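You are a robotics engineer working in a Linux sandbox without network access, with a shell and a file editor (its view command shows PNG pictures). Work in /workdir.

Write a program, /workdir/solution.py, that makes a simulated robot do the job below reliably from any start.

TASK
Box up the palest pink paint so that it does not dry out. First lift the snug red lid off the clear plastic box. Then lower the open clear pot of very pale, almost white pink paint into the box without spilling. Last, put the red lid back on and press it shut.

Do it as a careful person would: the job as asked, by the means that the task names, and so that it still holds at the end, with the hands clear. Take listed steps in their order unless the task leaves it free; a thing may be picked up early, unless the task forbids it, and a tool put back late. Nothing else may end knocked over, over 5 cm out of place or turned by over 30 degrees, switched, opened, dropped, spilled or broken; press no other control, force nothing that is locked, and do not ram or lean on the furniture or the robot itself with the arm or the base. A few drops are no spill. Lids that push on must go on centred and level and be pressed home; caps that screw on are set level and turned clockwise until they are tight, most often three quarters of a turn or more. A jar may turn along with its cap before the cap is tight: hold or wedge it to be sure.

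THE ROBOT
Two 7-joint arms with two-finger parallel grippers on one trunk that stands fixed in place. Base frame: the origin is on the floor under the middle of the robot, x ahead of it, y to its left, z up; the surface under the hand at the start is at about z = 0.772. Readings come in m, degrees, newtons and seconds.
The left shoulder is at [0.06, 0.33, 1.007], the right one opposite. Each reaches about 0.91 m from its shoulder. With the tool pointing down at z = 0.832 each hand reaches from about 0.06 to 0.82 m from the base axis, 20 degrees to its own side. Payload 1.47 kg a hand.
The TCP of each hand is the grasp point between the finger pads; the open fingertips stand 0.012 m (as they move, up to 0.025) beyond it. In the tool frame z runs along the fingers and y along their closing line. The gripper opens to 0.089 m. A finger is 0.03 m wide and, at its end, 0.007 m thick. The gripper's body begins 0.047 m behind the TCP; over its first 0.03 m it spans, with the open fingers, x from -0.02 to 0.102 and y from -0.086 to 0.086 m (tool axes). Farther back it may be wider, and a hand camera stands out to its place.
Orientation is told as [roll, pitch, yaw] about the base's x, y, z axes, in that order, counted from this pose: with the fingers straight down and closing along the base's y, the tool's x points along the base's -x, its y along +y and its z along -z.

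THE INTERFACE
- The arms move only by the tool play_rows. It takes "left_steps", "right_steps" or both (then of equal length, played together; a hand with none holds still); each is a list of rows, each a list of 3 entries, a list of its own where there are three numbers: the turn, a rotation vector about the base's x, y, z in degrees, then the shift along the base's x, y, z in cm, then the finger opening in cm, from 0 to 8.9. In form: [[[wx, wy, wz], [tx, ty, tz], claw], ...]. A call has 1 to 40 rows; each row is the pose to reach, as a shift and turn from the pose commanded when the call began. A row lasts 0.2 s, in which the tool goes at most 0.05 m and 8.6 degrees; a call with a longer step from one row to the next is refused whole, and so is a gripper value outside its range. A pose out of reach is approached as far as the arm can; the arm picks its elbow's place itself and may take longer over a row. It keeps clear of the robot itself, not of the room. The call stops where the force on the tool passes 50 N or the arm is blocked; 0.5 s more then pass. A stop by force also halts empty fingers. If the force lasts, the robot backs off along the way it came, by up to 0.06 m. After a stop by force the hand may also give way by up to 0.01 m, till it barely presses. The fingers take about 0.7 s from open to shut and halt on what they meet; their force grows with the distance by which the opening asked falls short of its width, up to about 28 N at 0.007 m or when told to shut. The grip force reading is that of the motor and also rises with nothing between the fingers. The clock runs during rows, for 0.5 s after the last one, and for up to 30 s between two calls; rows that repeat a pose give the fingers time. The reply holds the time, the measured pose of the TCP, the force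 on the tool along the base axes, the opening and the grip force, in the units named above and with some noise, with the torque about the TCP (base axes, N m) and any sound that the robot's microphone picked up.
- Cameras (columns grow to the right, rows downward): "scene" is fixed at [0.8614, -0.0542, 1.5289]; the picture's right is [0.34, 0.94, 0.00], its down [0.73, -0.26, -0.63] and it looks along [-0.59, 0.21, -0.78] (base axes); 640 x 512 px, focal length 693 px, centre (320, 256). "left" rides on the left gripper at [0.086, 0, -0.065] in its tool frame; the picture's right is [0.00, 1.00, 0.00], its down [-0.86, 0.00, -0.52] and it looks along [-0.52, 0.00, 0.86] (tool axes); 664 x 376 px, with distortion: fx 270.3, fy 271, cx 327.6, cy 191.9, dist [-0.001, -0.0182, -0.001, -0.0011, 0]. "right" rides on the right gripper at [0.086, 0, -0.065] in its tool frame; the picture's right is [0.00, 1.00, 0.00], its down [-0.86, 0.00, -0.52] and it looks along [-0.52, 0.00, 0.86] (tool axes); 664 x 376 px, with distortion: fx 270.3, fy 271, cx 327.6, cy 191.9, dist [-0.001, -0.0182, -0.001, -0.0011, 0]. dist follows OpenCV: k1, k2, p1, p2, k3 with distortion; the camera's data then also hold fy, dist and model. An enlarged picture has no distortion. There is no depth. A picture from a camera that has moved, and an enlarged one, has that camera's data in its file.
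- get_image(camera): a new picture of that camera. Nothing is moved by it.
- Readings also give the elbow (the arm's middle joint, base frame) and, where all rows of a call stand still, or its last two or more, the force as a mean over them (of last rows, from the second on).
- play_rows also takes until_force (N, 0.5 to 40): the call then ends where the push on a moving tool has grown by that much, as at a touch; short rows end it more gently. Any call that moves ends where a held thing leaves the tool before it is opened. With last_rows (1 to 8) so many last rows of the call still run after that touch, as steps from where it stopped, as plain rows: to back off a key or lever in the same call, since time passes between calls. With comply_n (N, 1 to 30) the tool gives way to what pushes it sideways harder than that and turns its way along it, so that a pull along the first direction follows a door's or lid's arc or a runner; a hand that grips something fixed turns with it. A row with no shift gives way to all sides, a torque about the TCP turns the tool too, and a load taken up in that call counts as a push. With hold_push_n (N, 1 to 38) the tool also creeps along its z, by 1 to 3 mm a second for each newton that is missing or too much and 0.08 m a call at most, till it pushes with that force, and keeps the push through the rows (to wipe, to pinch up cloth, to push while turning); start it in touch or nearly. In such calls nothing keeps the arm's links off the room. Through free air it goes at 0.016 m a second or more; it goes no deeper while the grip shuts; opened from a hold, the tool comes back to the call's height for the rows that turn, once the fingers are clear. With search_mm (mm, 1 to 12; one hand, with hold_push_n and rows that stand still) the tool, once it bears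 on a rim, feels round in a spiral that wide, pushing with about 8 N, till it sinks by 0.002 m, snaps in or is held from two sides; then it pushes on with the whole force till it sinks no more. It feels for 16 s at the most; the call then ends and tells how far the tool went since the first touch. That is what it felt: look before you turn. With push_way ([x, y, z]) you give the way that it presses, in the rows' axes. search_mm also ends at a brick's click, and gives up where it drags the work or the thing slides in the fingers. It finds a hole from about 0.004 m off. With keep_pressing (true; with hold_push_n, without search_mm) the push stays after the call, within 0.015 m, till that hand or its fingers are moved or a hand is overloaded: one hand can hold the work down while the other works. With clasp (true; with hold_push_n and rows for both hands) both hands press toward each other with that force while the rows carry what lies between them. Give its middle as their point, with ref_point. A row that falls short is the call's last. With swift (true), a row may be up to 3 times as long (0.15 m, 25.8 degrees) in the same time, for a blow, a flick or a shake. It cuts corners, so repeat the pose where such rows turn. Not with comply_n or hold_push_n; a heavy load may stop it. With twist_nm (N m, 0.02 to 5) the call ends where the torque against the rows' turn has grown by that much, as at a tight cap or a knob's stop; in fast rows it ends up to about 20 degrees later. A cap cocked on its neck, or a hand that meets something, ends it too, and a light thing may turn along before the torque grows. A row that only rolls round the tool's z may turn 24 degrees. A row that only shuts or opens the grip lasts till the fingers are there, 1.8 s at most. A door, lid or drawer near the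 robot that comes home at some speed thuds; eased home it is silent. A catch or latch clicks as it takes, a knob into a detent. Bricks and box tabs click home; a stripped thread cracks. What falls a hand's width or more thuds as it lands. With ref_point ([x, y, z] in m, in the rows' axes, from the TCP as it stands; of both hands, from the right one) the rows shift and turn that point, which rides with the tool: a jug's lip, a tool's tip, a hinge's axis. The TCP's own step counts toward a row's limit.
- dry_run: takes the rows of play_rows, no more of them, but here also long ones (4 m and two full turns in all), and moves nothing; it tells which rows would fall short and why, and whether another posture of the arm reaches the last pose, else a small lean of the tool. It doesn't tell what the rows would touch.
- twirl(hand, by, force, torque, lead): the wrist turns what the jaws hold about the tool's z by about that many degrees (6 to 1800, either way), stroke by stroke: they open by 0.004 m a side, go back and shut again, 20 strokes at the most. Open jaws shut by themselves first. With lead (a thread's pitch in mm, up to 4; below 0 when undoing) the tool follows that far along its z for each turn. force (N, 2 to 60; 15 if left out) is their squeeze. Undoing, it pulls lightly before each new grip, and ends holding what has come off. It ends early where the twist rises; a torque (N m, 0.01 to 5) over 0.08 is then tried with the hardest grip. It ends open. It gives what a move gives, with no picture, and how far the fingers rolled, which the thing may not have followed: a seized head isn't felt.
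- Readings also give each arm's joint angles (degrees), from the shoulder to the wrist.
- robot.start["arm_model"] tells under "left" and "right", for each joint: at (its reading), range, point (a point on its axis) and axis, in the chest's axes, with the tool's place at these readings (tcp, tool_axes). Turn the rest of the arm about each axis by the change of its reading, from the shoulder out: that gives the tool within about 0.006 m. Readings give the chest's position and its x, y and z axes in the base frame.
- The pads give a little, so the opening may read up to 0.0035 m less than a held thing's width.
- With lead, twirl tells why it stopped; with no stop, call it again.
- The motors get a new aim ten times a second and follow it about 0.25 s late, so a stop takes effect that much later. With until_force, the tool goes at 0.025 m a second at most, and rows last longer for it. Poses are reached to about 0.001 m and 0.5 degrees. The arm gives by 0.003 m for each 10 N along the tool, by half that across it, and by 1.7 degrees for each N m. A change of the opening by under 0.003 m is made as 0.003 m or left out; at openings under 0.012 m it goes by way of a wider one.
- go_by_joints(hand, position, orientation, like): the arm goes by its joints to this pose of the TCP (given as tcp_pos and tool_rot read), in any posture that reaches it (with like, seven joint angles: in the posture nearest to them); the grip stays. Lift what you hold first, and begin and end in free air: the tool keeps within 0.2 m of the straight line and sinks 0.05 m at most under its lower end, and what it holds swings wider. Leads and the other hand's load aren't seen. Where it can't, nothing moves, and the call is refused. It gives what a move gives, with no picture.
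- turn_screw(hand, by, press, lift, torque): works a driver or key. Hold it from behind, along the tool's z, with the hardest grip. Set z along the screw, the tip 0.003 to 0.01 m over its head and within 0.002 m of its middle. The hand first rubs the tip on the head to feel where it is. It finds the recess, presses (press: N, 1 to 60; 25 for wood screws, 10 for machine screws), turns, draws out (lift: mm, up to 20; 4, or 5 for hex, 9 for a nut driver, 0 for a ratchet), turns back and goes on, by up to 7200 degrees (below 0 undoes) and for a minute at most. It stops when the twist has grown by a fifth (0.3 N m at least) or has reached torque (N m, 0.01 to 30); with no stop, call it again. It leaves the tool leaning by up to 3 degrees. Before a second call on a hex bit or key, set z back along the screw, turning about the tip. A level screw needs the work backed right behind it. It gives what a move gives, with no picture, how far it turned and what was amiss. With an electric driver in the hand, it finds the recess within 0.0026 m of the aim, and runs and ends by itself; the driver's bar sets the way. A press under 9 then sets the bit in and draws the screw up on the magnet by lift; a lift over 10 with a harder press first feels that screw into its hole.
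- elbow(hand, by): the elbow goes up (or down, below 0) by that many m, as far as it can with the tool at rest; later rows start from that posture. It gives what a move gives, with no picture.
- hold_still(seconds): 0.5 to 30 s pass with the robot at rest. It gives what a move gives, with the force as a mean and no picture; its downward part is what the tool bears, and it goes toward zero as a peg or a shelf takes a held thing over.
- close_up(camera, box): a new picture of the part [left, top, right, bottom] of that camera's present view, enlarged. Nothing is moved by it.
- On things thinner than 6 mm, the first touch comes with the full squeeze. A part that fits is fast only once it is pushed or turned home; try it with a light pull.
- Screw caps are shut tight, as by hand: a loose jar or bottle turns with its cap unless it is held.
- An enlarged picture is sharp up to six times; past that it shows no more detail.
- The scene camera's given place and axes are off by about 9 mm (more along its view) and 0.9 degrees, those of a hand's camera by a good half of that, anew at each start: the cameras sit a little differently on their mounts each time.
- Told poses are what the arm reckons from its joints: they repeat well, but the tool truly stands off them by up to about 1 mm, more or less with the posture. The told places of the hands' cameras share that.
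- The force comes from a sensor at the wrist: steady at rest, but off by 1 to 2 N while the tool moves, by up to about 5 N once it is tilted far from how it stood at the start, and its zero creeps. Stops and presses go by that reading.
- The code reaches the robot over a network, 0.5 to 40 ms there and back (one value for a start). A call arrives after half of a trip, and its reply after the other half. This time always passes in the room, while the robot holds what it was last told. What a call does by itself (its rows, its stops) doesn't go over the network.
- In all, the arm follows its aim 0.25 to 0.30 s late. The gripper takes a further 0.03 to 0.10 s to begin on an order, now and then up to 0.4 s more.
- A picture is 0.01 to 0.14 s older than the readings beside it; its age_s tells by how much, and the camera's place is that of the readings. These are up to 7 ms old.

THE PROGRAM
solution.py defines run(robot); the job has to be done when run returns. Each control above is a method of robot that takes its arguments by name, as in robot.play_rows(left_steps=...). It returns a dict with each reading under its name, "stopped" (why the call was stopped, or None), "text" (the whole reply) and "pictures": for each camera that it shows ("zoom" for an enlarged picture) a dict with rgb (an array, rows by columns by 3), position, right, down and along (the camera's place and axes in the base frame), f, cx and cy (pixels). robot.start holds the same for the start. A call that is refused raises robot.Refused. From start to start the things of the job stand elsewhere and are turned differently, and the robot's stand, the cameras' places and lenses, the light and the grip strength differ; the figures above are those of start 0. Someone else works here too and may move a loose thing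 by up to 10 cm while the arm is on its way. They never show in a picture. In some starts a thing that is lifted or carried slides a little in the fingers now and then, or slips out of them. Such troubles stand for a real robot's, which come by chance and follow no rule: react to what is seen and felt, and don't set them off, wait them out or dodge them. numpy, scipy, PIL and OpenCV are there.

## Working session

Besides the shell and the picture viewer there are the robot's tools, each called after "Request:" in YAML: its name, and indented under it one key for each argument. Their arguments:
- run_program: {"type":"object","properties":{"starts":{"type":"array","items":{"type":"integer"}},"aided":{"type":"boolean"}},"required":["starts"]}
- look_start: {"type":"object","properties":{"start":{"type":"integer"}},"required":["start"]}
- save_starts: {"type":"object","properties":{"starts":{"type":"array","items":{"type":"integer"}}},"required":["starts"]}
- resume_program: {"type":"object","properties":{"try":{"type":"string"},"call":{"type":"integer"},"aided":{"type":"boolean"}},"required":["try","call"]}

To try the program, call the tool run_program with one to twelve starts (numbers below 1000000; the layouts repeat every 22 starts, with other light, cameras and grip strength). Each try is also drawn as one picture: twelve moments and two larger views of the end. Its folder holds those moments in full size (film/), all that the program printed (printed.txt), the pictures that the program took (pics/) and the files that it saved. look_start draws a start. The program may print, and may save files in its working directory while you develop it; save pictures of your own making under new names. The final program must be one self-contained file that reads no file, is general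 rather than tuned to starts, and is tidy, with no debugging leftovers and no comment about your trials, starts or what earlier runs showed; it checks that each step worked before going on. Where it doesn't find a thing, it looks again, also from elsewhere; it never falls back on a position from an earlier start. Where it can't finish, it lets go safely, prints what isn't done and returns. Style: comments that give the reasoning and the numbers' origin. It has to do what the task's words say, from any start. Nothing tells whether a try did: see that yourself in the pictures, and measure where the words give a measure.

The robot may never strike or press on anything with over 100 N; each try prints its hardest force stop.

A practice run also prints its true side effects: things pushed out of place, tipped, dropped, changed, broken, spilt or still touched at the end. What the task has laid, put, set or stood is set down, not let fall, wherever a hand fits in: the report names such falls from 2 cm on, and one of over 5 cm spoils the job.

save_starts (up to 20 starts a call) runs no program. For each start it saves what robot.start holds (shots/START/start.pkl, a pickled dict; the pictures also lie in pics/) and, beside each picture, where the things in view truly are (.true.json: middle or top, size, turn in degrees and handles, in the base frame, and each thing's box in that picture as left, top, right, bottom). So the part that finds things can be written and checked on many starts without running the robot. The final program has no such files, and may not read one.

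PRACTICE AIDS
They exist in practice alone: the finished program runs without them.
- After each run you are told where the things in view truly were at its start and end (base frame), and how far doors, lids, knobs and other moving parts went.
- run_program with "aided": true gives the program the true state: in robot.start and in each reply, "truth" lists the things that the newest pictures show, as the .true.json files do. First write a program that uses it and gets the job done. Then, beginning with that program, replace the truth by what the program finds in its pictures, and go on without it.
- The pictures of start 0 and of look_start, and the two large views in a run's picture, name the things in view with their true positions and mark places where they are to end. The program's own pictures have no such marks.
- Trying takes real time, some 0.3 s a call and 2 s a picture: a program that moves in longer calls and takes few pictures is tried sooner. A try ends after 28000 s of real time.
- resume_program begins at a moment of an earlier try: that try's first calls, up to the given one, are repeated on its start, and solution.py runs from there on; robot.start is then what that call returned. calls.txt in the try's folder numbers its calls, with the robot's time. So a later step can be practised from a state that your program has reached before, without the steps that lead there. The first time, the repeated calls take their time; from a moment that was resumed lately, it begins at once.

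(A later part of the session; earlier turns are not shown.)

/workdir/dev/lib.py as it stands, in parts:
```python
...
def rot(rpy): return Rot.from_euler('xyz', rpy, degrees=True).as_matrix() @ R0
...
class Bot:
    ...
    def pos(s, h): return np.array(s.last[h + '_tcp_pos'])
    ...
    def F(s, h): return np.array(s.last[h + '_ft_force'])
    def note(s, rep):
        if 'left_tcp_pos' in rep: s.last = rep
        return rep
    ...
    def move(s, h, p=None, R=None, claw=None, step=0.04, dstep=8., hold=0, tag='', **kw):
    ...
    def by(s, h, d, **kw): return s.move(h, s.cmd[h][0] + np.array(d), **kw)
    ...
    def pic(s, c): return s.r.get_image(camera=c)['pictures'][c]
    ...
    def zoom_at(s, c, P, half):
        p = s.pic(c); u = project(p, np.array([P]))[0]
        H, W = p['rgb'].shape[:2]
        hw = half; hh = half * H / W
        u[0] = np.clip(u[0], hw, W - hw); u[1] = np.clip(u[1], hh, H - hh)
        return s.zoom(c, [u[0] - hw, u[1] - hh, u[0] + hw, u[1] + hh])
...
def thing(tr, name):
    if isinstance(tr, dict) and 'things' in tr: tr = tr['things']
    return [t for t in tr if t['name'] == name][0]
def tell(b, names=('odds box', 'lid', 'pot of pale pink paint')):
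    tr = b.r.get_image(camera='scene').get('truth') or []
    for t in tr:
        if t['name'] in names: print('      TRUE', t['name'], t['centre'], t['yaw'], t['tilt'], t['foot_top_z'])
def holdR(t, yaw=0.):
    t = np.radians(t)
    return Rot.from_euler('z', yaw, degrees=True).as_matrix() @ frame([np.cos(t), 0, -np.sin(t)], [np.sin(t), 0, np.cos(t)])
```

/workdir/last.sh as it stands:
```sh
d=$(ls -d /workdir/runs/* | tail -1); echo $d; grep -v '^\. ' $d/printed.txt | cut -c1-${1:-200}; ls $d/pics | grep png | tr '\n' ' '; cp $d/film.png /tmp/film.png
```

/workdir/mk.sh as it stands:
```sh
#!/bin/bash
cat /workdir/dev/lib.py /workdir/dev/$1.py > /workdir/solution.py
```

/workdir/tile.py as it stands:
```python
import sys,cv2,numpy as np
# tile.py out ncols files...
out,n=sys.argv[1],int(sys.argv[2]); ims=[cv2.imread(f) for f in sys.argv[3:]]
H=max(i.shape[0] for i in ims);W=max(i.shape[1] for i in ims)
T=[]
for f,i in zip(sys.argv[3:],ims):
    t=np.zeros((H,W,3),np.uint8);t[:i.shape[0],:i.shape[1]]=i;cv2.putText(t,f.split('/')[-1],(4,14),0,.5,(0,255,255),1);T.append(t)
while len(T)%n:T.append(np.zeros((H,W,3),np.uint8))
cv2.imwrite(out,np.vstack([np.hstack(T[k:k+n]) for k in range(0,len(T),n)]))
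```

View /tmp/t.png

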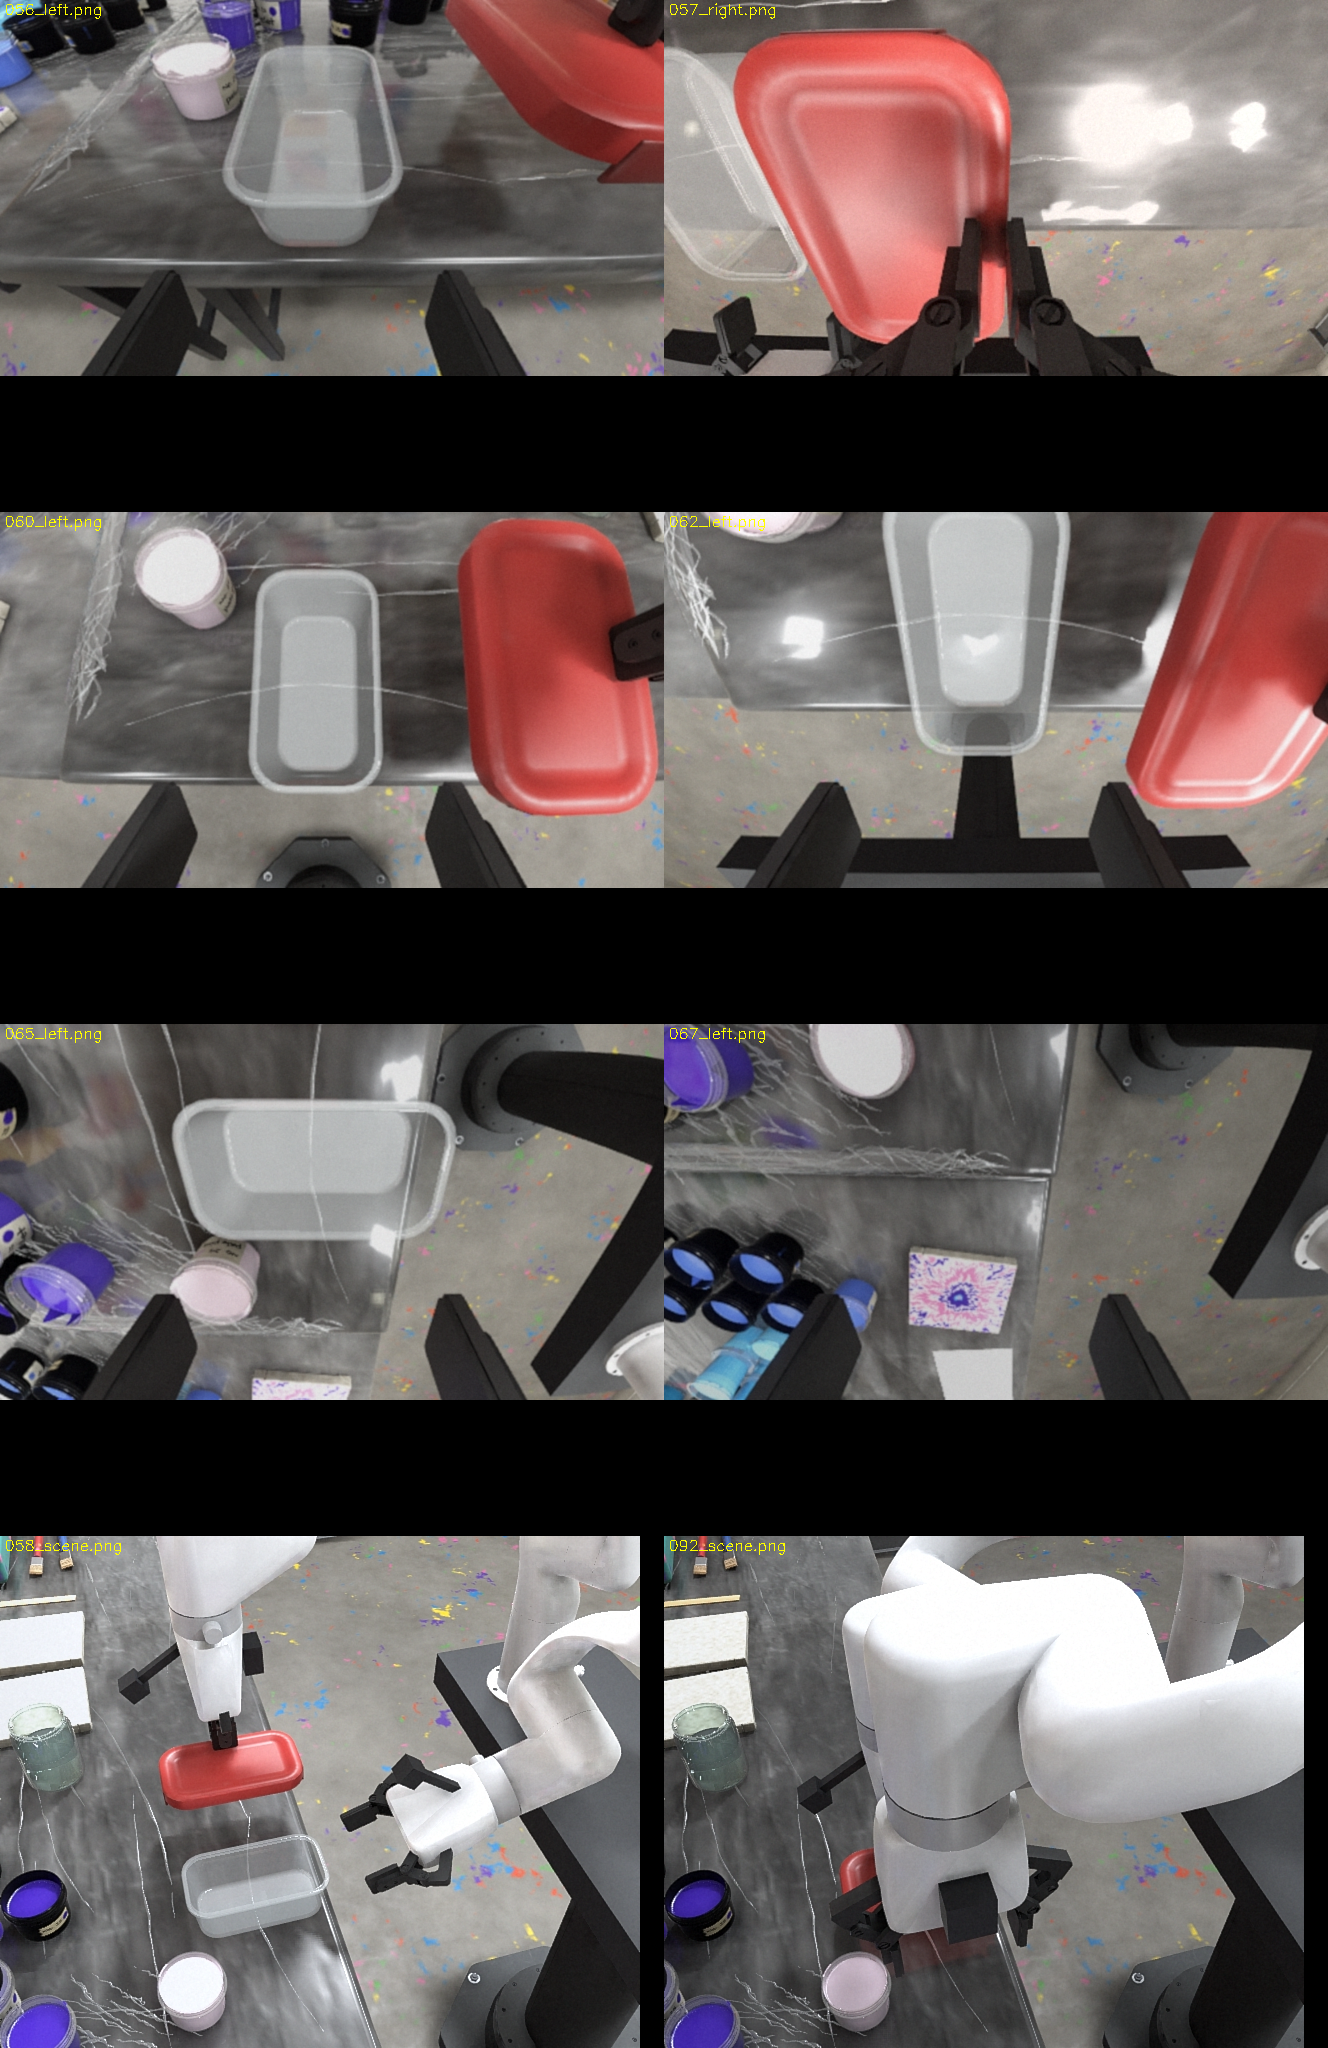

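```bash
cd /workdir; cat > dev/e5.py <<'E'
def run(robot):
    b = Bot(robot)
    c = np.array([0.58, 0, 0])
    A, B = 'left', 'right'
    b.claw = {A: 0, B: 0}
    b.cmd[B] = (b.pos(B), rot([0, 0, 180]))
    def tr():
        t = b.last.get('truth') or []
        return [(x['name'], x['centre'], x['tilt']) for x in t if x['name'] in ('lid', 'odds box')]
    base = np.array([0.5804, -0.0426, 0.8612])
    for dx, dy in [(0, 0), (0, .001), (0, .002), (0, .003), (0, -.001), (0, -.002), (.001, .0005), (.002, .0005), (.003, .0005), (-.001, .0005), (-.002, .0005), (-.003, .0005)]:
        p = base + [dx, dy, 0.015]
        b.move(B, p, hold=2, tag='.')
        e = b.pos(B) - base
        b.move(B, p - [0, 0, 0.016], step=0.001, until_force=1.5, tag='.')
        r = robot.hold_still(seconds=0.5); b.note(r)
        print('off', dx, dy, 'above', np.round(e * 1000, 1), 'end', np.round((b.pos(B) - base) * 1000, 1), 'F', b.F(B), r[B + '_wrist_torque'], 'A', r[A + '_tcp_pos'], tr())
        b.move(B, p, tag='.')
    b.move(B, base + [0, 0.0005, 0.015], hold=2)
    b.move(B, base + [0, 0.0005, 0.0], step=0.001, until_force=3)
    tell(b)
    b.move(B, claw=2.6, hold=2)
    b.by(B, [0, 0, 0.02]); tell(b)
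    b.move(A, claw=8.9, hold=2); tell(b)
    b.move(B, c + [0, 0, 0.87], claw=0, hold=3)
    b.move(B, c + [0, 0, 0.85], step=0.001, until_force=2)
    for i in range(14):
        r = b.by(B, [0, 0, -0.001], hold=2); print(tr())
        if 'heard' in r['text'] or abs(b.F(B)[2]) > 40: break
    tell(b)
    b.by(B, [0, 0, 0.05]); tell(b)
E
./mk.sh e5
```

```text
(no output)
```

Request:
resume_program:
  try: "005_start4"
  call: 44
  aided: true

```text
start 4: the program ran to its end; ended at 130 s after 75 calls; force stops 0; side effects: none; picture: runs/007_start4/film.png
truly, at the start (base frame, m): odds box middle [0.58, 0.0, 0.802], turned 0.0 degrees; pot of pale pink paint middle [0.67, 0.111, 0.799], turned 0.0 degrees; lid middle [0.58, 0.0, 0.831], turned 0.0 degrees; finished canvas middle [0.62, 0.43, 0.756], turned -99.0 degrees
truly, at the end (base frame, m): odds box middle [0.58, 0.001, 0.802], turned 0.0 degrees; pot of pale pink paint middle [0.67, 0.111, 0.799], turned 0.0 degrees; lid middle [0.58, 0.001, 0.831], turned 0.0 degrees; pot of violet paint middle [0.827, -0.045, 0.799], turned -143.0 degrees; pot of violet paint middle [0.821, 0.119, 0.799], turned -139.0 degrees; pot of violet paint middle [0.881, 0.062, 0.855], turned -121.0 degrees; pot lid middle [0.881, 0.061, 0.822], turned -125.0 degrees; pot of violet paint middle [0.881, 0.061, 0.799], turned -125.0 degrees; pot of purple paint middle [0.903, -0.042, 0.799], turned -141.0 degrees; pot of violet paint middle [0.898, 0.136, 0.799], turned -137.0 degrees; rinse jar middle [0.81, -0.295, 0.822], turned -90.0 degrees; pot of violet paint middle [0.962, 0.069, 0.855], turned -122.0 degrees; pot lid middle [0.962, 0.069, 0.822], turned -112.0 degrees; pot of violet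 paint middle [0.972, 0.153, 0.855], turned -146.0 degrees; pot lid middle [0.972, 0.153, 0.822], turned -154.0 degrees; pot of purple paint middle [0.985, -0.101, 0.799], turned -140.0 degrees
0.58, 0.001, 0.832], 0)]
move right t 118.8 [0.5808, -0.0001, 0.8612] [0.0, 0.4, -180.0] F [0.4, 0.2, 6.8] T [-0.04, 0.08, 0.02] w 0.0 20.6   []
[('odds box', [0.579, 0.0, 0.802], 0), ('lid', [0.579, 0.001, 0.832], 0)]
move right t 120.0 [0.5809, -0.0001, 0.8613] [0.0, 0.3, -179.9] F [-1.2, -0.1, 8.5] T [-0.05, 0.12, 0.01] w 0.0 20.9   []
[('odds box', [0.579, 0.0, 0.802], 0), ('lid', [0.58, 0.001, 0.832], 0)]
move right t 121.2 [0.5809, -0.0001, 0.8613] [0.0, 0.4, -179.9] F [-0.8, -0.7, 9.8] T [-0.05, 0.13, 0.03] w 0.0 21.6   []
[('odds box', [0.579, 0.0, 0.802], 0), ('lid', [0.58, 0.001, 0.832], 0)]
move right t 122.3 [0.5809, -0.0001, 0.8612] [0.0, 0.4, -179.9] F [-1.6, -1.1, 11.4] T [-0.06, 0.14, 0.03] w 0.0 20.9   []
[('odds box', [0.579, 0.0, 0.802], 0), ('lid', [0.58, 0.001, 0.832], 0)]
move right t 123.5 [0.5809, -0.0001, 0.8612] [0.0, 0.4, -180.0] F [-2.3, -1.6, 12.7] T [-0.08, 0.16, 0.03] w 0.0 21.5   []
[('odds box', [0.579, 0.0, 0.802], 0), ('lid', [0.58, 0.001, 0.832], 0)]
move right t 124.7 [0.5809, -0.0001, 0.8611] [-0.1, 0.4, -180.0] F [-2.9, -1.9, 14.1] T [-0.11, 0.2, 0.02] w 0.0 20.8   []
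[('odds box', [0.579, 0.0, 0.802], 0), ('lid', [0.58, 0.001, 0.832], 0)]
move right t 125.8 [0.581, -0.0001, 0.8611] [-0.1, 0.4, -180.0] F [-2.9, -2.0, 14.2] T [-0.09, 0.19, 0.02] w 0.0 21.1   []
[('odds box', [0.579, 0.0, 0.802], 0), ('lid', [0.58, 0.001, 0.832], 0)]
move right t 127.0 [0.581, -0.0001, 0.8611] [-0.1, 0.4, -180.0] F [-3.6, -2.5, 15.6] T [-0.1, 0.22, 0.03] w 0.0 20.9   []
[('odds box', [0.579, 0.001, 0.802], 0), ('lid', [0.58, 0.001, 0.832], 0)]
move right t 128.2 [0.5811, 0.0, 0.861] [-0.1, 0.4, -180.0] F [-4.4, -2.8, 17.1] T [-0.13, 0.22, 0.02] w 0.0 20.7   []
[('odds box', [0.579, 0.001, 0.802], 0), ('lid', [0.58, 0.001, 0.832], 0)]
move right t 129.3 [0.5812, 0.0003, 0.8599] [-0.1, 0.4, -180.0] F [-4.1, -2.7, 17.3] T [-0.11, 0.24, 0.02] w 0.0 21.0   ['heard: snap']
[('odds box', [0.58, 0.001, 0.802], 0), ('lid', [0.58, 0.001, 0.831], 0)]
      TRUE odds box [0.58, 0.001, 0.802] 0.0 0 [0.772, 0.833]
      TRUE pot of pale pink paint [0.67, 0.111, 0.799] 0.0 0 [0.772, 0.826]
      TRUE lid [0.58, 0.001, 0.831] 0.0 0 [0.823, 0.84]
move right t 130.3 [0.58, -0.0005, 0.8971] [0.2, 0.2, -180.0] F [0.1, -0.2, -0.6] T [0.04, 0.01, 0.0] w 0.0 20.9   []
      TRUE odds box [0.58, 0.001, 0.802] 0.0 0 [0.772, 0.833]
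      TRUE pot of pale pink paint [0.67, 0.111, 0.799] 0.0 0 [0.772, 0.826]
      TRUE lid [0.58, 0.001, 0.831] 0.0 0 [0.823, 0.84]
```

```bash
cd /workdir; ./last.sh 260 | grep -v pot
```

```text
/workdir/runs/007_start4
off 0 0 above [-0.5 -0.1 14.9] end [0.3 0.  2.5] F [ 0.2  0.2 -0.2] [-0.02, 0.05, 0.02] A [0.5219, 0.0005, 0.7994] [('odds box', [0.58, 0.0, 0.802], 0), ('lid', [0.581, 0.0, 0.833], 1)]
off 0 0.001 above [-0.3  0.7 14.5] end [-0.5  0.6  9. ] F [ 0.8  0.  -0.6] [0.01, 0.09, 0.01] A [0.5218, 0.0004, 0.7994] [('odds box', [0.58, 0.0, 0.802], 0), ('lid', [0.58, 0.001, 0.84], 1)]
off 0 0.002 above [ 0.3  2.6 15. ] end [ 0.   2.6 10.6] F [ 0.  -0.4  0.4] [0.07, 0.06, 0.01] A [0.5218, 0.0005, 0.7994] [('odds box', [0.58, 0.0, 0.802], 0), ('lid', [0.58, 0.002, 0.842], 1)]
off 0 0.003 above [ 0.1  2.5 14.6] end [-0.1  2.3 10.7] F [ 0.2  0.2 -0.1] [-0.02, 0.04, 0.0] A [0.5219, 0.0004, 0.7994] [('odds box', [0.581, 0.0, 0.802], 0), ('lid', [0.58, 0.002, 0.842], 1)]
off 0 -0.001 above [ 0.1 -1.  15.4] end [ 0.2 -0.6 11.3] F [ 0.3 -0.1 -0.4] [0.01, 0.05, 0.02] A [0.5219, 0.0004, 0.7994] [('odds box', [0.581, 0.0, 0.802], 0), ('lid', [0.581, -0.001, 0.842], 1)]
off 0 -0.002 above [-0.2 -2.7 15. ] end [-0.2 -2.3 11.1] F [ 0.2 -0.5 -0.1] [0.09, 0.05, 0.01] A [0.5219, 0.0004, 0.7994] [('odds box', [0.581, 0.0, 0.802], 0), ('lid', [0.58, -0.002, 0.842], 1)]
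off 0.001 0.0005 above [ 0.8  0.7 14.8] end [ 1.   0.9 11. ] F [-0.2 -0.2 -0.3] [0.06, 0.02, 0.0] A [0.5219, 0.0004, 0.7994] [('odds box', [0.581, 0.0, 0.802], 0), ('lid', [0.581, 0.001, 0.842], 1)]
off 0.002 0.0005 above [ 1.7  0.3 14.7] end [ 1.9  0.4 11. ] F [ 0.3 -0.3  0.3] [0.08, 0.11, 0.0] A [0.5219, 0.0005, 0.7994] [('odds box', [0.581, 0.0, 0.802], 0), ('lid', [0.582, 0.001, 0.842], 1)]
off 0.003 0.0005 above [ 2.7  0.2 14.9] end [ 3.5  0.2 10.5] F [ 0.4  0.  -0.2] [0.02, 0.12, 0.02] A [0.5219, 0.0005, 0.7994] [('odds box', [0.581, 0.0, 0.802], 0), ('lid', [0.584, 0.0, 0.842], 0)]
off -0.001 0.0005 above [-1.1  0.1 14.9] end [-1.3  0.1  9.3] F [ 0.9  0.2 -0.3] [0.07, -0.02, -0.03] A [0.5216, 0.0002, 0.7994] [('odds box', [0.58, 0.0, 0.802], 0), ('lid', [0.579, 0.0, 0.84], 1)]
off -0.002 0.0005 above [-1.9  0.2 14.6] end [-2.1  0.9 13.7] F [ 1.3  0.1 -0.6] [-0.06, 0.0, -0.05] A [0.521, 0.0004, 0.7992] [('odds box', [0.58, 0.0, 0.802], 0), ('lid', [0.578, 0.001, 0.845], 1)]
off -0.003 0.0005 above [-2.8 -0.2 15.3] end [-3.2  0.  14.2] F [ 2.  -0.4 -0.8] [0.03, -0.05, -0.07] A [0.5201, 0.0007, 0.7991] [('odds box', [0.579, 0.0, 0.802], 0), ('lid', [0.577, 0.0, 0.845], 1)]
move right t 102.5 [0.5796, -0.0421, 0.8769] [0.1, 0.0, 180.0] F [0.1, -0.1, -1.1] T [0.0, 0.0, 0.01] w 0.012 26.6   []
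move right t 104.7 [0.5798, -0.0418, 0.8707] [0.0, -0.3, -180.0] F [-0.1, 0.1, -0.5] T [-0.02, -0.02, 0.01] w 0.012 26.7 STOP stopped in row 9 (right hand): the force on the tool changed by as much as was asked; the commanded pose now lies on the row's line, a
      TRUE odds box [0.579, 0.0, 0.802] 0.0 0 [0.772, 0.833]
      TRUE lid [0.58, 0.001, 0.841] 0.0 0 [0.832, 0.85]
move right t 106.1 [0.5796, -0.0423, 0.8712] [0.2, 0.2, -180.0] F [0.5, -0.1, -0.7] T [0.01, 0.06, 0.0] w 0.0259 0.0   []
move right t 106.8 [0.5798, -0.0425, 0.8906] [0.2, 0.2, -180.0] F [0.5, 0.2, -0.2] T [-0.02, 0.06, 0.0] w 0.0259 0.0   []
      TRUE odds box [0.579, 0.0, 0.802] 0.0 0 [0.772, 0.833]
      TRUE lid [0.579, 0.0, 0.833] 0.0 0 [0.824, 0.841]
move left t 108.2 [0.5209, 0.0008, 0.7993] [0.0, 70.0, 180.0] F [-0.7, -0.5, 0.4] T [0.06, 0.01, 0.08] w 0.0888 0.1   []
      TRUE odds box [0.579, 0.0, 0.802] 0.0 0 [0.772, 0.833]
      TRUE lid [0.579, 0.0, 0.833] 0.0 0 [0.824, 0.841]
move right t 109.8 [0.5802, -0.0006, 0.8705] [0.2, 0.2, -180.0] F [0.0, -0.1, -0.5] T [0.01, -0.01, 0.01] w 0.0 21.2   []
move right t 113.0 [0.5805, -0.0003, 0.8615] [0.2, 0.2, -180.0] F [0.2, 0.3, 0.0] T [-0.03, 0.02, 0.01] w 0.0 21.3 STOP stopped in row 13 (right hand): the force on the tool changed by as much as was asked; the commanded pose now lies on the row's line, as far
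move right t 114.2 [0.5806, -0.0002, 0.8614] [0.1, 0.2, -180.0] F [0.2, 0.1, 1.7] T [-0.01, 0.03, 0.01] w 0.0 21.0   []
[('odds box', [0.579, 0.0, 0.802], 0), ('lid', [0.579, 0.0, 0.833], 0)]
move right t 115.3 [0.5807, -0.0001, 0.8613] [0.1, 0.2, -180.0] F [-0.2, -0.1, 3.2] T [-0.02, 0.04, 0.02] w 0.0 21.0   []
[('odds box', [0.579, 0.0, 0.802], 0), ('lid', [0.579, 0.001, 0.833], 0)]
move right t 116.5 [0.5808, -0.0002, 0.8613] [0.0, 0.2, -179.9] F [0.0, 0.6, 4.2] T [-0.02, 0.05, 0.01] w 0.0 21.6   []
[('odds box', [0.579, 0.0, 0.802], 0), ('lid', [0.579, 0.0, 0.833], 0)]
move right t 117.7 [0.581, -0.0001, 0.8612] [0.0, 0.3, -180.0] F [1.0, 0.6, 5.5] T [-0.03, 0.07, 0.02] w 0.0 20.8   []
[('odds box', [0.579, 0.0, 0.802], 0), ('lid', [0.58, 0.001, 0.832], 0)]
move right t 118.8 [0.5808, -0.0001, 0.8612] [0.0, 0.4, -180.0] F [0.4, 0.2, 6.8] T [-0.04, 0.08, 0.02] w 0.0 20.6   []
[('odds box', [0.579, 0.0, 0.802], 0), ('lid', [0.579, 0.001, 0.832], 0)]
move right t 120.0 [0.5809, -0.0001, 0.8613] [0.0, 0.3, -179.9] F [-1.2, -0.1, 8.5] T [-0.05, 0.12, 0.01] w 0.0 20.9   []
[('odds box', [0.579, 0.0, 0.802], 0), ('lid', [0.58, 0.001, 0.832], 0)]
move right t 121.2 [0.5809, -0.0001, 0.8613] [0.0, 0.4, -179.9] F [-0.8, -0.7, 9.8] T [-0.05, 0.13, 0.03] w 0.0 21.6   []
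[('odds box', [0.579, 0.0, 0.802], 0), ('lid', [0.58, 0.001, 0.832], 0)]
move right t 122.3 [0.5809, -0.0001, 0.8612] [0.0, 0.4, -179.9] F [-1.6, -1.1, 11.4] T [-0.06, 0.14, 0.03] w 0.0 20.9   []
[('odds box', [0.579, 0.0, 0.802], 0), ('lid', [0.58, 0.001, 0.832], 0)]
move right t 123.5 [0.5809, -0.0001, 0.8612] [0.0, 0.4, -180.0] F [-2.3, -1.6, 12.7] T [-0.08, 0.16, 0.03] w 0.0 21.5   []
[('odds box', [0.579, 0.0, 0.802], 0), ('lid', [0.58, 0.001, 0.832], 0)]
move right t 124.7 [0.5809, -0.0001, 0.8611] [-0.1, 0.4, -180.0] F [-2.9, -1.9, 14.1] T [-0.11, 0.2, 0.02] w 0.0 20.8   []
[('odds box', [0.579, 0.0, 0.802], 0), ('lid', [0.58, 0.001, 0.832], 0)]
move right t 125.8 [0.581, -0.0001, 0.8611] [-0.1, 0.4, -180.0] F [-2.9, -2.0, 14.2] T [-0.09, 0.19, 0.02] w 0.0 21.1   []
[('odds box', [0.579, 0.0, 0.802], 0), ('lid', [0.58, 0.001, 0.832], 0)]
move right t 127.0 [0.581, -0.0001, 0.8611] [-0.1, 0.4, -180.0] F [-3.6, -2.5, 15.6] T [-0.1, 0.22, 0.03] w 0.0 20.9   []
[('odds box', [0.579, 0.001, 0.802], 0), ('lid', [0.58, 0.001, 0.832], 0)]
move right t 128.2 [0.5811, 0.0, 0.861] [-0.1, 0.4, -180.0] F [-4.4, -2.8, 17.1] T [-0.13, 0.22, 0.02] w 0.0 20.7   []
[('odds box', [0.579, 0.001, 0.802], 0), ('lid', [0.58, 0.001, 0.832], 0)]
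move right t 129.3 [0.5812, 0.0003, 0.8599] [-0.1, 0.4, -180.0] F [-4.1, -2.7, 17.3] T [-0.11, 0.24, 0.02] w 0.0 21.0   ['heard: snap']
[('odds box', [0.58, 0.001, 0.802], 0), ('lid', [0.58, 0.001, 0.831], 0)]
      TRUE odds box [0.58, 0.001, 0.802] 0.0 0 [0.772, 0.833]
      TRUE lid [0.58, 0.001, 0.831] 0.0 0 [0.823, 0.84]
move right t 130.3 [0.58, -0.0005, 0.8971] [0.2, 0.2, -180.0] F [0.1, -0.2, -0.6] T [0.04, 0.01, 0.0] w 0.0 20.9   []
      TRUE odds box [0.58, 0.001, 0.802] 0.0 0 [0.772, 0.833]
      TRUE lid [0.58, 0.001, 0.831] 0.0 0 [0.823, 0.84]
052_left.png 114_scene.png 117_scene.png 119_scene.png 139_scene.png 141_scene.png 
```

```bash
cd /workdir; cat > dev/e6.py <<'E'
def run(robot):
    b = Bot(robot)
    c = np.array([0.58, 0, 0]); pot = np.array([0.67, 0.111, 0])
    A, B = 'left', 'right'
    b.claw = {A: 0, B: 0}
    b.cmd[B] = (b.pos(B), rot([0, 0, 180]))
    b.move(A, claw=8.9, hold=3)
    b.move(A, c + [-0.13, 0, 0.83])
    b.move(B, c + [0, -0.2, 0.885], step=0.02)
    b.move(B, c + [0, -0.2, 0.83], step=0.02)
    b.move(B, c + [0, -0.2, 0.80], step=0.002, until_force=2)
    tell(b)
    b.move(B, claw=2.6, hold=2)
    b.move(B, c + [0, -0.2, 0.92]); tell(b)
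    b.pic(B)
    b.move(A, c + [-0.08, 0, 0.92], holdR(50))
    b.zoom_at(A, c + [0, 0, 0.83], 200)
    b.move(A, c + [-0.03, 0, 0.95], holdR(90))
    b.move(A, pot + [0, 0, 0.93], rot([0, 0, 90]))
    b.zoom_at(A, pot + [0, 0, 0.82], 110)
    b.move(A, pot + [0, 0, 0.86])
    b.zoom_at(A, pot + [0, 0, 0.82], 170)
    b.move(A, pot + [0, 0, 0.805], step=0.01, until_force=3)
    b.move(A, claw=0, hold=2)
    b.pic(A); tell(b)
    b.move(A, pot + [0, 0, 0.88], step=0.01, hold=3)
    b.pic(A); tell(b)
    b.move(A, c + [0, 0, 0.88], step=0.01)
    b.pic(A); tell(b)
    b.move(A, c + [0, 0, 0.83], step=0.005, until_force=3)
    b.move(A, c + [0, 0, 0.79], step=0.002, until_force=3)
    b.pic(A); tell(b)
    b.move(A, claw=8.2, hold=3); tell(b)
    b.move(A, c + [0, 0, 0.93], step=0.01); tell(b)
    b.zoom_at(A, c + [0, 0, 0.83], 200)
    b.move(A, c + [-0.05, 0.25, 1.0])
    b.move(B, c + [0, -0.2, 0.83], step=0.02)
    b.move(B, c + [0, -0.2, 0.80], step=0.002, until_force=2.5)
    b.move(B, claw=0, hold=2); tell(b)
    b.move(B, c + [0, -0.2, 0.90], step=0.01); tell(b)
    b.pic(B)
E
./mk.sh e6
```

```text
(no output)
```

Request:
resume_program:
  try: "005_start4"
  call: 44
  aided: true

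```text
start 4: the program ran to its end; ended at 90 s after 48 calls; force stops 0; side effects: none; picture: runs/008_start4/film.png
truly, at the start (base frame, m): odds box middle [0.58, 0.0, 0.802], turned 0.0 degrees; pot of pale pink paint middle [0.67, 0.111, 0.799], turned 0.0 degrees; lid middle [0.58, 0.0, 0.831], turned 0.0 degrees; finished canvas middle [0.62, 0.43, 0.756], turned -99.0 degrees
truly, at the end (base frame, m): odds box middle [0.58, 0.0, 0.802], turned 0.0 degrees; pot of pale pink paint middle [0.58, 0.0, 0.803], turned 0.0 degrees; lid middle [0.582, -0.153, 0.785], turned -1.0 degrees; rinse jar middle [0.81, -0.295, 0.822], turned -90.0 degrees; pot of violet paint middle [0.827, -0.045, 0.799], turned -143.0 degrees; finished canvas middle [0.62, 0.43, 0.756], turned -99.0 degrees; pot of violet paint middle [0.908, -0.133, 0.799], turned 28.0 degrees; canvas middle [0.835, -0.45, 0.78], turned -88.0 degrees; pot of purple paint middle [0.903, -0.042, 0.799], turned -141.0 degrees; pot of violet paint middle [0.821, 0.119, 0.799], turned -139.0 degrees; pot of cobalt paint middle [0.781, 0.436, 0.775], turned -131.0 degrees; pot lid middle [0.881, 0.061, 0.822], turned -125.0 degrees; pot of violet paint middle [0.881, 0.062, 0.855], turned -121.0 degrees; pot of violet paint middle [0.881, 0.061, 0.799], turned -125.0 degrees; pot of violet paint middle [0.898, 0.136, 0.799], turned -137.0 degrees
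 -0.158, 0.785] 0.0 3 [0.772, 0.799]
move left t 72.8 [0.5799, 0.0007, 0.8297] [0.2, -0.2, 90.1] F [0.0, 0.0, -1.4] T [0.0, -0.01, 0.0] w 0.0653 25.2   []
move left t 76.0 [0.5806, 0.0001, 0.8088] [0.1, -0.1, 90.1] F [0.1, -0.2, 0.4] T [-0.01, -0.08, -0.01] w 0.0653 26.0 STOP stopped in row 13 (left hand): the force on the tool changed by as much as was asked; the commanded pose now lies on the row's line, as far along as the tool got []
      TRUE odds box [0.58, 0.0, 0.802] 0.0 0 [0.772, 0.833]
      TRUE pot of pale pink paint [0.58, 0.0, 0.803] 0.0 0 [0.776, 0.83]
      TRUE lid [0.581, -0.158, 0.785] 0.0 3 [0.772, 0.799]
move left t 77.6 [0.5794, 0.0002, 0.8087] [0.1, -0.1, 90.1] F [0.0, -0.1, 0.1] T [0.03, -0.01, 0.0] w 0.0816 0.1   []
      TRUE odds box [0.58, 0.0, 0.802] 0.0 0 [0.772, 0.833]
      TRUE pot of pale pink paint [0.58, 0.0, 0.803] 0.0 0 [0.776, 0.83]
      TRUE lid [0.581, -0.158, 0.785] 0.0 3 [0.772, 0.799]
move left t 81.0 [0.5794, 0.0005, 0.9302] [0.1, -0.1, 90.1] F [0.0, 0.0, 0.0] T [0.01, 0.0, 0.0] w 0.0816 0.0   []
      TRUE odds box [0.58, 0.0, 0.802] 0.0 0 [0.772, 0.833]
      TRUE pot of pale pink paint [0.58, 0.0, 0.803] 0.0 0 [0.776, 0.83]
      TRUE lid [0.581, -0.158, 0.785] 0.0 3 [0.772, 0.799]
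move left t 83.1 [0.529, 0.2507, 1.0] [0.0, -0.1, 90.1] F [0.0, 0.1, 0.3] T [0.0, -0.02, 0.0] w 0.0816 0.0   []
move right t 84.7 [0.5789, -0.2008, 0.8299] [0.0, 0.0, -180.0] F [0.3, 0.0, -0.4] T [0.0, 0.04, 0.01] w 0.0259 0.0   []
move right t 87.0 [0.5789, -0.2003, 0.8159] [0.0, 0.0, -180.0] F [0.1, -0.2, 0.5] T [0.02, 0.04, 0.01] w 0.0259 0.1 STOP stopped in row 9 (right hand): the force on the tool changed by as much as was asked; the commanded pose now lies on the row's line, as far along as the tool got []
move right t 88.4 [0.5792, -0.2, 0.8168] [-0.3, 0.4, -179.9] F [0.5, 0.5, 2.0] T [0.18, -0.15, 0.04] w 0.012 26.4   []
      TRUE odds box [0.58, 0.0, 0.802] 0.0 0 [0.772, 0.833]
      TRUE pot of pale pink paint [0.58, 0.0, 0.803] 0.0 0 [0.776, 0.83]
      TRUE lid [0.582, -0.157, 0.785] 0.0 3 [0.772, 0.799]
move right t 89.6 [0.5793, -0.2005, 0.8409] [0.0, 0.0, -180.0] F [0.5, -0.2, -0.4] T [0.04, 0.07, 0.01] w 0.0 21.8 STOP stopped in row 3 (right hand): the held thing left the tool; the commanded pose is now the measured one []
      TRUE odds box [0.58, 0.0, 0.802] 0.0 0 [0.772, 0.833]
      TRUE pot of pale pink paint [0.58, 0.0, 0.803] 0.0 0 [0.776, 0.83]
      TRUE lid [0.582, -0.153, 0.785] -1.0 3 [0.772, 0.799]
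```

```bash
cd /workdir; ./last.sh 150; cd $(ls -d runs/* | tail -1); tail -1 calls.txt; cd pics; python3 /workdir/tile.py /tmp/t.png 2 *zoom.png $(ls *left.png | tail -6 | head -4) $(ls *right.png | tail -2)
```

```text
/workdir/runs/008_start4
move left t 42.9 [0.5219, 0.0005, 0.7994] [-0.1, 69.9, 179.9] F [-0.7, -0.6, 0.2] T [0.05, 0.0, 0.09] w 0.0888 0.0   []
move left t 43.9 [0.4499, 0.001, 0.8297] [0.0, 69.9, 179.9] F [-0.9, -0.2, 0.3] T [0.03, 0.0, 0.07] w 0.0888 0.2   []
move right t 46.0 [0.5793, -0.2004, 0.8853] [0.1, 0.1, -180.0] F [0.3, 0.4, -0.5] T [-0.07, 0.03, 0.01] w 0.012 26.7   []
move right t 47.2 [0.5799, -0.1999, 0.8297] [0.1, 0.0, 180.0] F [0.2, 0.0, -0.7] T [-0.01, 0.01, 0.01] w 0.012 26.6   []
move right t 49.3 [0.5804, -0.1999, 0.819] [0.0, 0.3, -180.0] F [0.4, 0.0, -0.7] T [0.0, 0.05, 0.01] w 0.012 27.5 STOP stopped in row 8 (right hand): 
      TRUE odds box [0.58, 0.0, 0.802] 0.0 0 [0.772, 0.833]
      TRUE pot of pale pink paint [0.67, 0.111, 0.799] 0.0 0 [0.772, 0.826]
      TRUE lid [0.58, -0.157, 0.789] 0.0 1 [0.779, 0.799]
move right t 50.7 [0.5806, -0.1999, 0.819] [-0.2, -0.2, -180.0] F [0.1, 0.0, 0.0] T [0.0, 0.01, 0.02] w 0.0259 0.1   []
move right t 51.8 [0.5787, -0.2005, 0.9202] [0.0, 0.1, 180.0] F [0.2, 0.1, -0.8] T [-0.02, 0.03, 0.01] w 0.0259 0.1   []
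      TRUE odds box [0.58, 0.0, 0.802] 0.0 0 [0.772, 0.833]
      TRUE pot of pale pink paint [0.67, 0.111, 0.799] 0.0 0 [0.772, 0.826]
      TRUE lid [0.581, -0.158, 0.785] 0.0 3 [0.772, 0.799]
move left t 53.4 [0.5006, 0.0004, 0.9204] [0.1, 40.1, 179.8] F [-0.6, -0.1, 0.3] T [0.02, -0.04, 0.02] w 0.0888 0.0   []
move left t 55.2 [0.5497, 0.0, 0.9507] [0.2, 0.2, -179.9] F [-0.1, -0.5, 0.8] T [0.06, -0.03, 0.0] w 0.0888 0.0   []
move left t 58.2 [0.6699, 0.1112, 0.93] [0.1, -0.1, 90.0] F [-0.1, 0.0, -0.3] T [-0.01, -0.02, -0.01] w 0.0888 0.0   []
move left t 59.2 [0.6701, 0.1116, 0.8604] [0.1, -0.1, 90.1] F [0.2, -0.3, 0.8] T [0.05, 0.02, -0.01] w 0.0888 0.1   []
move left t 62.1 [0.6696, 0.1114, 0.8046] [0.2, -0.1, 90.1] F [0.0, -0.1, 0.1] T [0.01, -0.01, 0.0] w 0.0888 0.2   []
move left t 63.6 [0.6698, 0.1113, 0.8049] [0.1, -0.1, 90.1] F [-0.2, 0.1, 0.2] T [-0.02, -0.04, 0.0] w 0.0653 25.7   []
      TRUE odds box [0.58, 0.0, 0.802] 0.0 0 [0.772, 0.833]
      TRUE pot of pale pink paint [0.67, 0.111, 0.799] 0.0 0 [0.772, 0.826]
      TRUE lid [0.581, -0.158, 0.785] 0.0 3 [0.772, 0.799]
move left t 66.4 [0.6695, 0.1115, 0.8803] [0.1, -0.1, 90.1] F [-0.1, 0.1, -1.4] T [-0.01, -0.02, -0.01] w 0.0653 25.4   []
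      TRUE odds box [0.58, 0.0, 0.802] 0.0 0 [0.772, 0.833]
      TRUE pot of pale pink paint [0.67, 0.111, 0.874] 0.0 0 [0.847, 0.902]
      TRUE lid [0.581, -0.158, 0.785] 0.0 3 [0.772, 0.799]
move left t 70.0 [0.5796, 0.0003, 0.8802] [0.1, -0.2, 90.1] F [-0.1, 0.0, -1.2] T [0.01, -0.02, -0.01] w 0.0653 25.5   []
      TRUE odds box [0.58, 0.0, 0.802] 0.0 0 [0.772, 0.833]
      TRUE pot of pale pink paint [0.579, 0.0, 0.874] 0.0 0 [0.847, 0.901]
      TRUE lid [0.581, -0.158, 0.785] 0.0 3 [0.772, 0.799]
move left t 72.8 [0.5799, 0.0007, 0.8297] [0.2, -0.2, 90.1] F [0.0, 0.0, -1.4] T [0.0, -0.01, 0.0] w 0.0653 25.2   []
move left t 76.0 [0.5806, 0.0001, 0.8088] [0.1, -0.1, 90.1] F [0.1, -0.2, 0.4] T [-0.01, -0.08, -0.01] w 0.0653 26.0 STOP stopped in row 13 (left hand
      TRUE odds box [0.58, 0.0, 0.802] 0.0 0 [0.772, 0.833]
      TRUE pot of pale pink paint [0.58, 0.0, 0.803] 0.0 0 [0.776, 0.83]
      TRUE lid [0.581, -0.158, 0.785] 0.0 3 [0.772, 0.799]
move left t 77.6 [0.5794, 0.0002, 0.8087] [0.1, -0.1, 90.1] F [0.0, -0.1, 0.1] T [0.03, -0.01, 0.0] w 0.0816 0.1   []
      TRUE odds box [0.58, 0.0, 0.802] 0.0 0 [0.772, 0.833]
      TRUE pot of pale pink paint [0.58, 0.0, 0.803] 0.0 0 [0.776, 0.83]
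      TRUE lid [0.581, -0.158, 0.785] 0.0 3 [0.772, 0.799]
move left t 81.0 [0.5794, 0.0005, 0.9302] [0.1, -0.1, 90.1] F [0.0, 0.0, 0.0] T [0.01, 0.0, 0.0] w 0.0816 0.0   []
      TRUE odds box [0.58, 0.0, 0.802] 0.0 0 [0.772, 0.833]
      TRUE pot of pale pink paint [0.58, 0.0, 0.803] 0.0 0 [0.776, 0.83]
      TRUE lid [0.581, -0.158, 0.785] 0.0 3 [0.772, 0.799]
move left t 83.1 [0.529, 0.2507, 1.0] [0.0, -0.1, 90.1] F [0.0, 0.1, 0.3] T [0.0, -0.02, 0.0] w 0.0816 0.0   []
move right t 84.7 [0.5789, -0.2008, 0.8299] [0.0, 0.0, -180.0] F [0.3, 0.0, -0.4] T [0.0, 0.04, 0.01] w 0.0259 0.0   []
move right t 87.0 [0.5789, -0.2003, 0.8159] [0.0, 0.0, -180.0] F [0.1, -0.2, 0.5] T [0.02, 0.04, 0.01] w 0.0259 0.1 STOP stopped in row 9 (right hand)
move right t 88.4 [0.5792, -0.2, 0.8168] [-0.3, 0.4, -179.9] F [0.5, 0.5, 2.0] T [0.18, -0.15, 0.04] w 0.012 26.4   []
      TRUE odds box [0.58, 0.0, 0.802] 0.0 0 [0.772, 0.833]
      TRUE pot of pale pink paint [0.58, 0.0, 0.803] 0.0 0 [0.776, 0.83]
      TRUE lid [0.582, -0.157, 0.785] 0.0 3 [0.772, 0.799]
move right t 89.6 [0.5793, -0.2005, 0.8409] [0.0, 0.0, -180.0] F [0.5, -0.2, -0.4] T [0.04, 0.07, 0.01] w 0.0 21.8 STOP stopped in row 3 (right hand):
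      TRUE odds box [0.58, 0.0, 0.802] 0.0 0 [0.772, 0.833]
      TRUE pot of pale pink paint [0.58, 0.0, 0.803] 0.0 0 [0.776, 0.83]
      TRUE lid [0.582, -0.153, 0.785] -1.0 3 [0.772, 0.799]
052_left.png 059_scene.png 062_scene.png 063_right.png 065_left.png 066_zoom.png 070_left.png 071_zoom.png 073_left.png 074_zoom.png 078_left.png 079_scene.png 081_left.png 082_scene.png 084_left.png 085_scene.png 089_left.png 090_scene.png 092_scene.png 094_scene.png 095_left.png 096_zoom.png 102_scene.png 104_scene.png 105_right.png 92 89.6 s get_image
```

View /tmp/t.png

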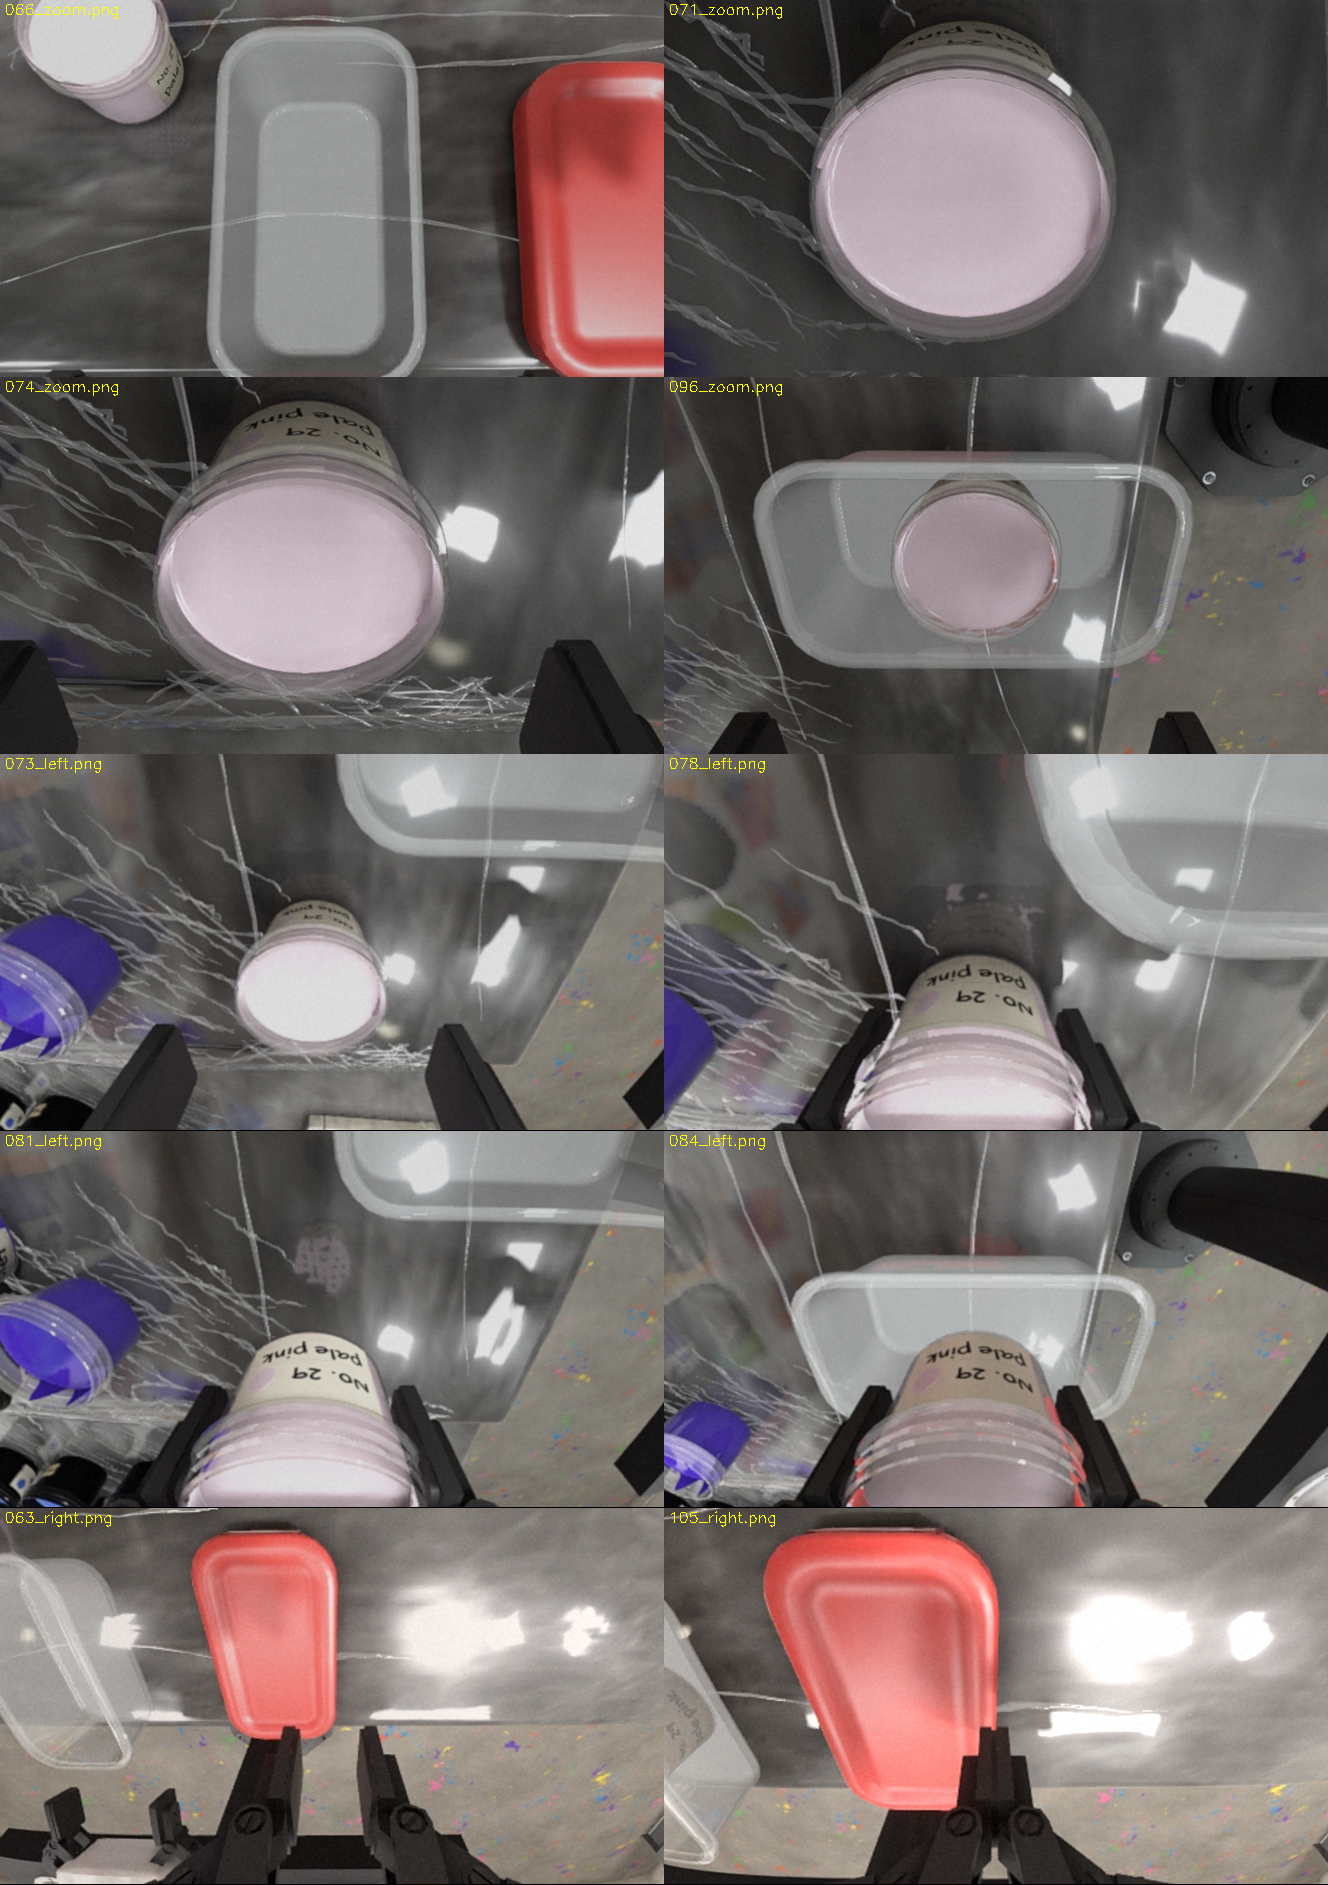

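```bash
cd /workdir; cat >> dev/lib.py <<'E'
def tr(b, names=('lid',)):
    t = b.last.get('truth') or []
    return [(x['name'], x['centre'], x['yaw'], x['tilt'], x['foot_top_z']) for x in t if x['name'] in names]
E
cat > dev/e7.py <<'E'
def run(robot):
    b = Bot(robot)
    A, B = 'left', 'right'
    b.claw = {A: 8.2, B: 0}
    b.cmd[B] = (b.pos(B), rot([0, 0, 180]))
    for k, (pitch, dx) in enumerate([(0, 0), (0, 0), (-3, 0.03), (0, 0), (0, 0), (0, 0)]):
        L = thing(b.last['truth'], 'lid'); c = np.array(L['centre']); yaw = L['yaw']
        Rz = Rot.from_euler('z', yaw, degrees=True).as_matrix()
        R = Rot.from_euler('y', pitch, degrees=True).as_matrix() @ rot([0, 0, 180 + yaw])
        p = c + Rz @ [0, -0.043, 0]
        b.move(B, p + [0, 0, 0.05], R, claw=2.4, hold=2, tag='.')
        b.move(B, p + [0, 0, 0.02], step=0.002, until_force=2.5, tag='touch')
        b.move(B, claw=0, hold=2, tag='shut'); print(tr(b))
        r = b.by(B, [0, 0, 0.03], step=0.005, tag='lift'); print(tr(b))
        if not r['stopped']:
            b.move(B, b.cmd[B][0] + [dx, 0, 0], rot([0, 0, 180]), tag='.')
            b.by(B, [0, 0, -0.04], step=0.002, until_force=2, tag='down'); print(tr(b))
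        b.move(B, claw=2.4, hold=2, tag='.')
        b.by(B, [0, 0, 0.02], tag='.'); print(tr(b))
E
./mk.sh e7
```

```text
(no output)
```

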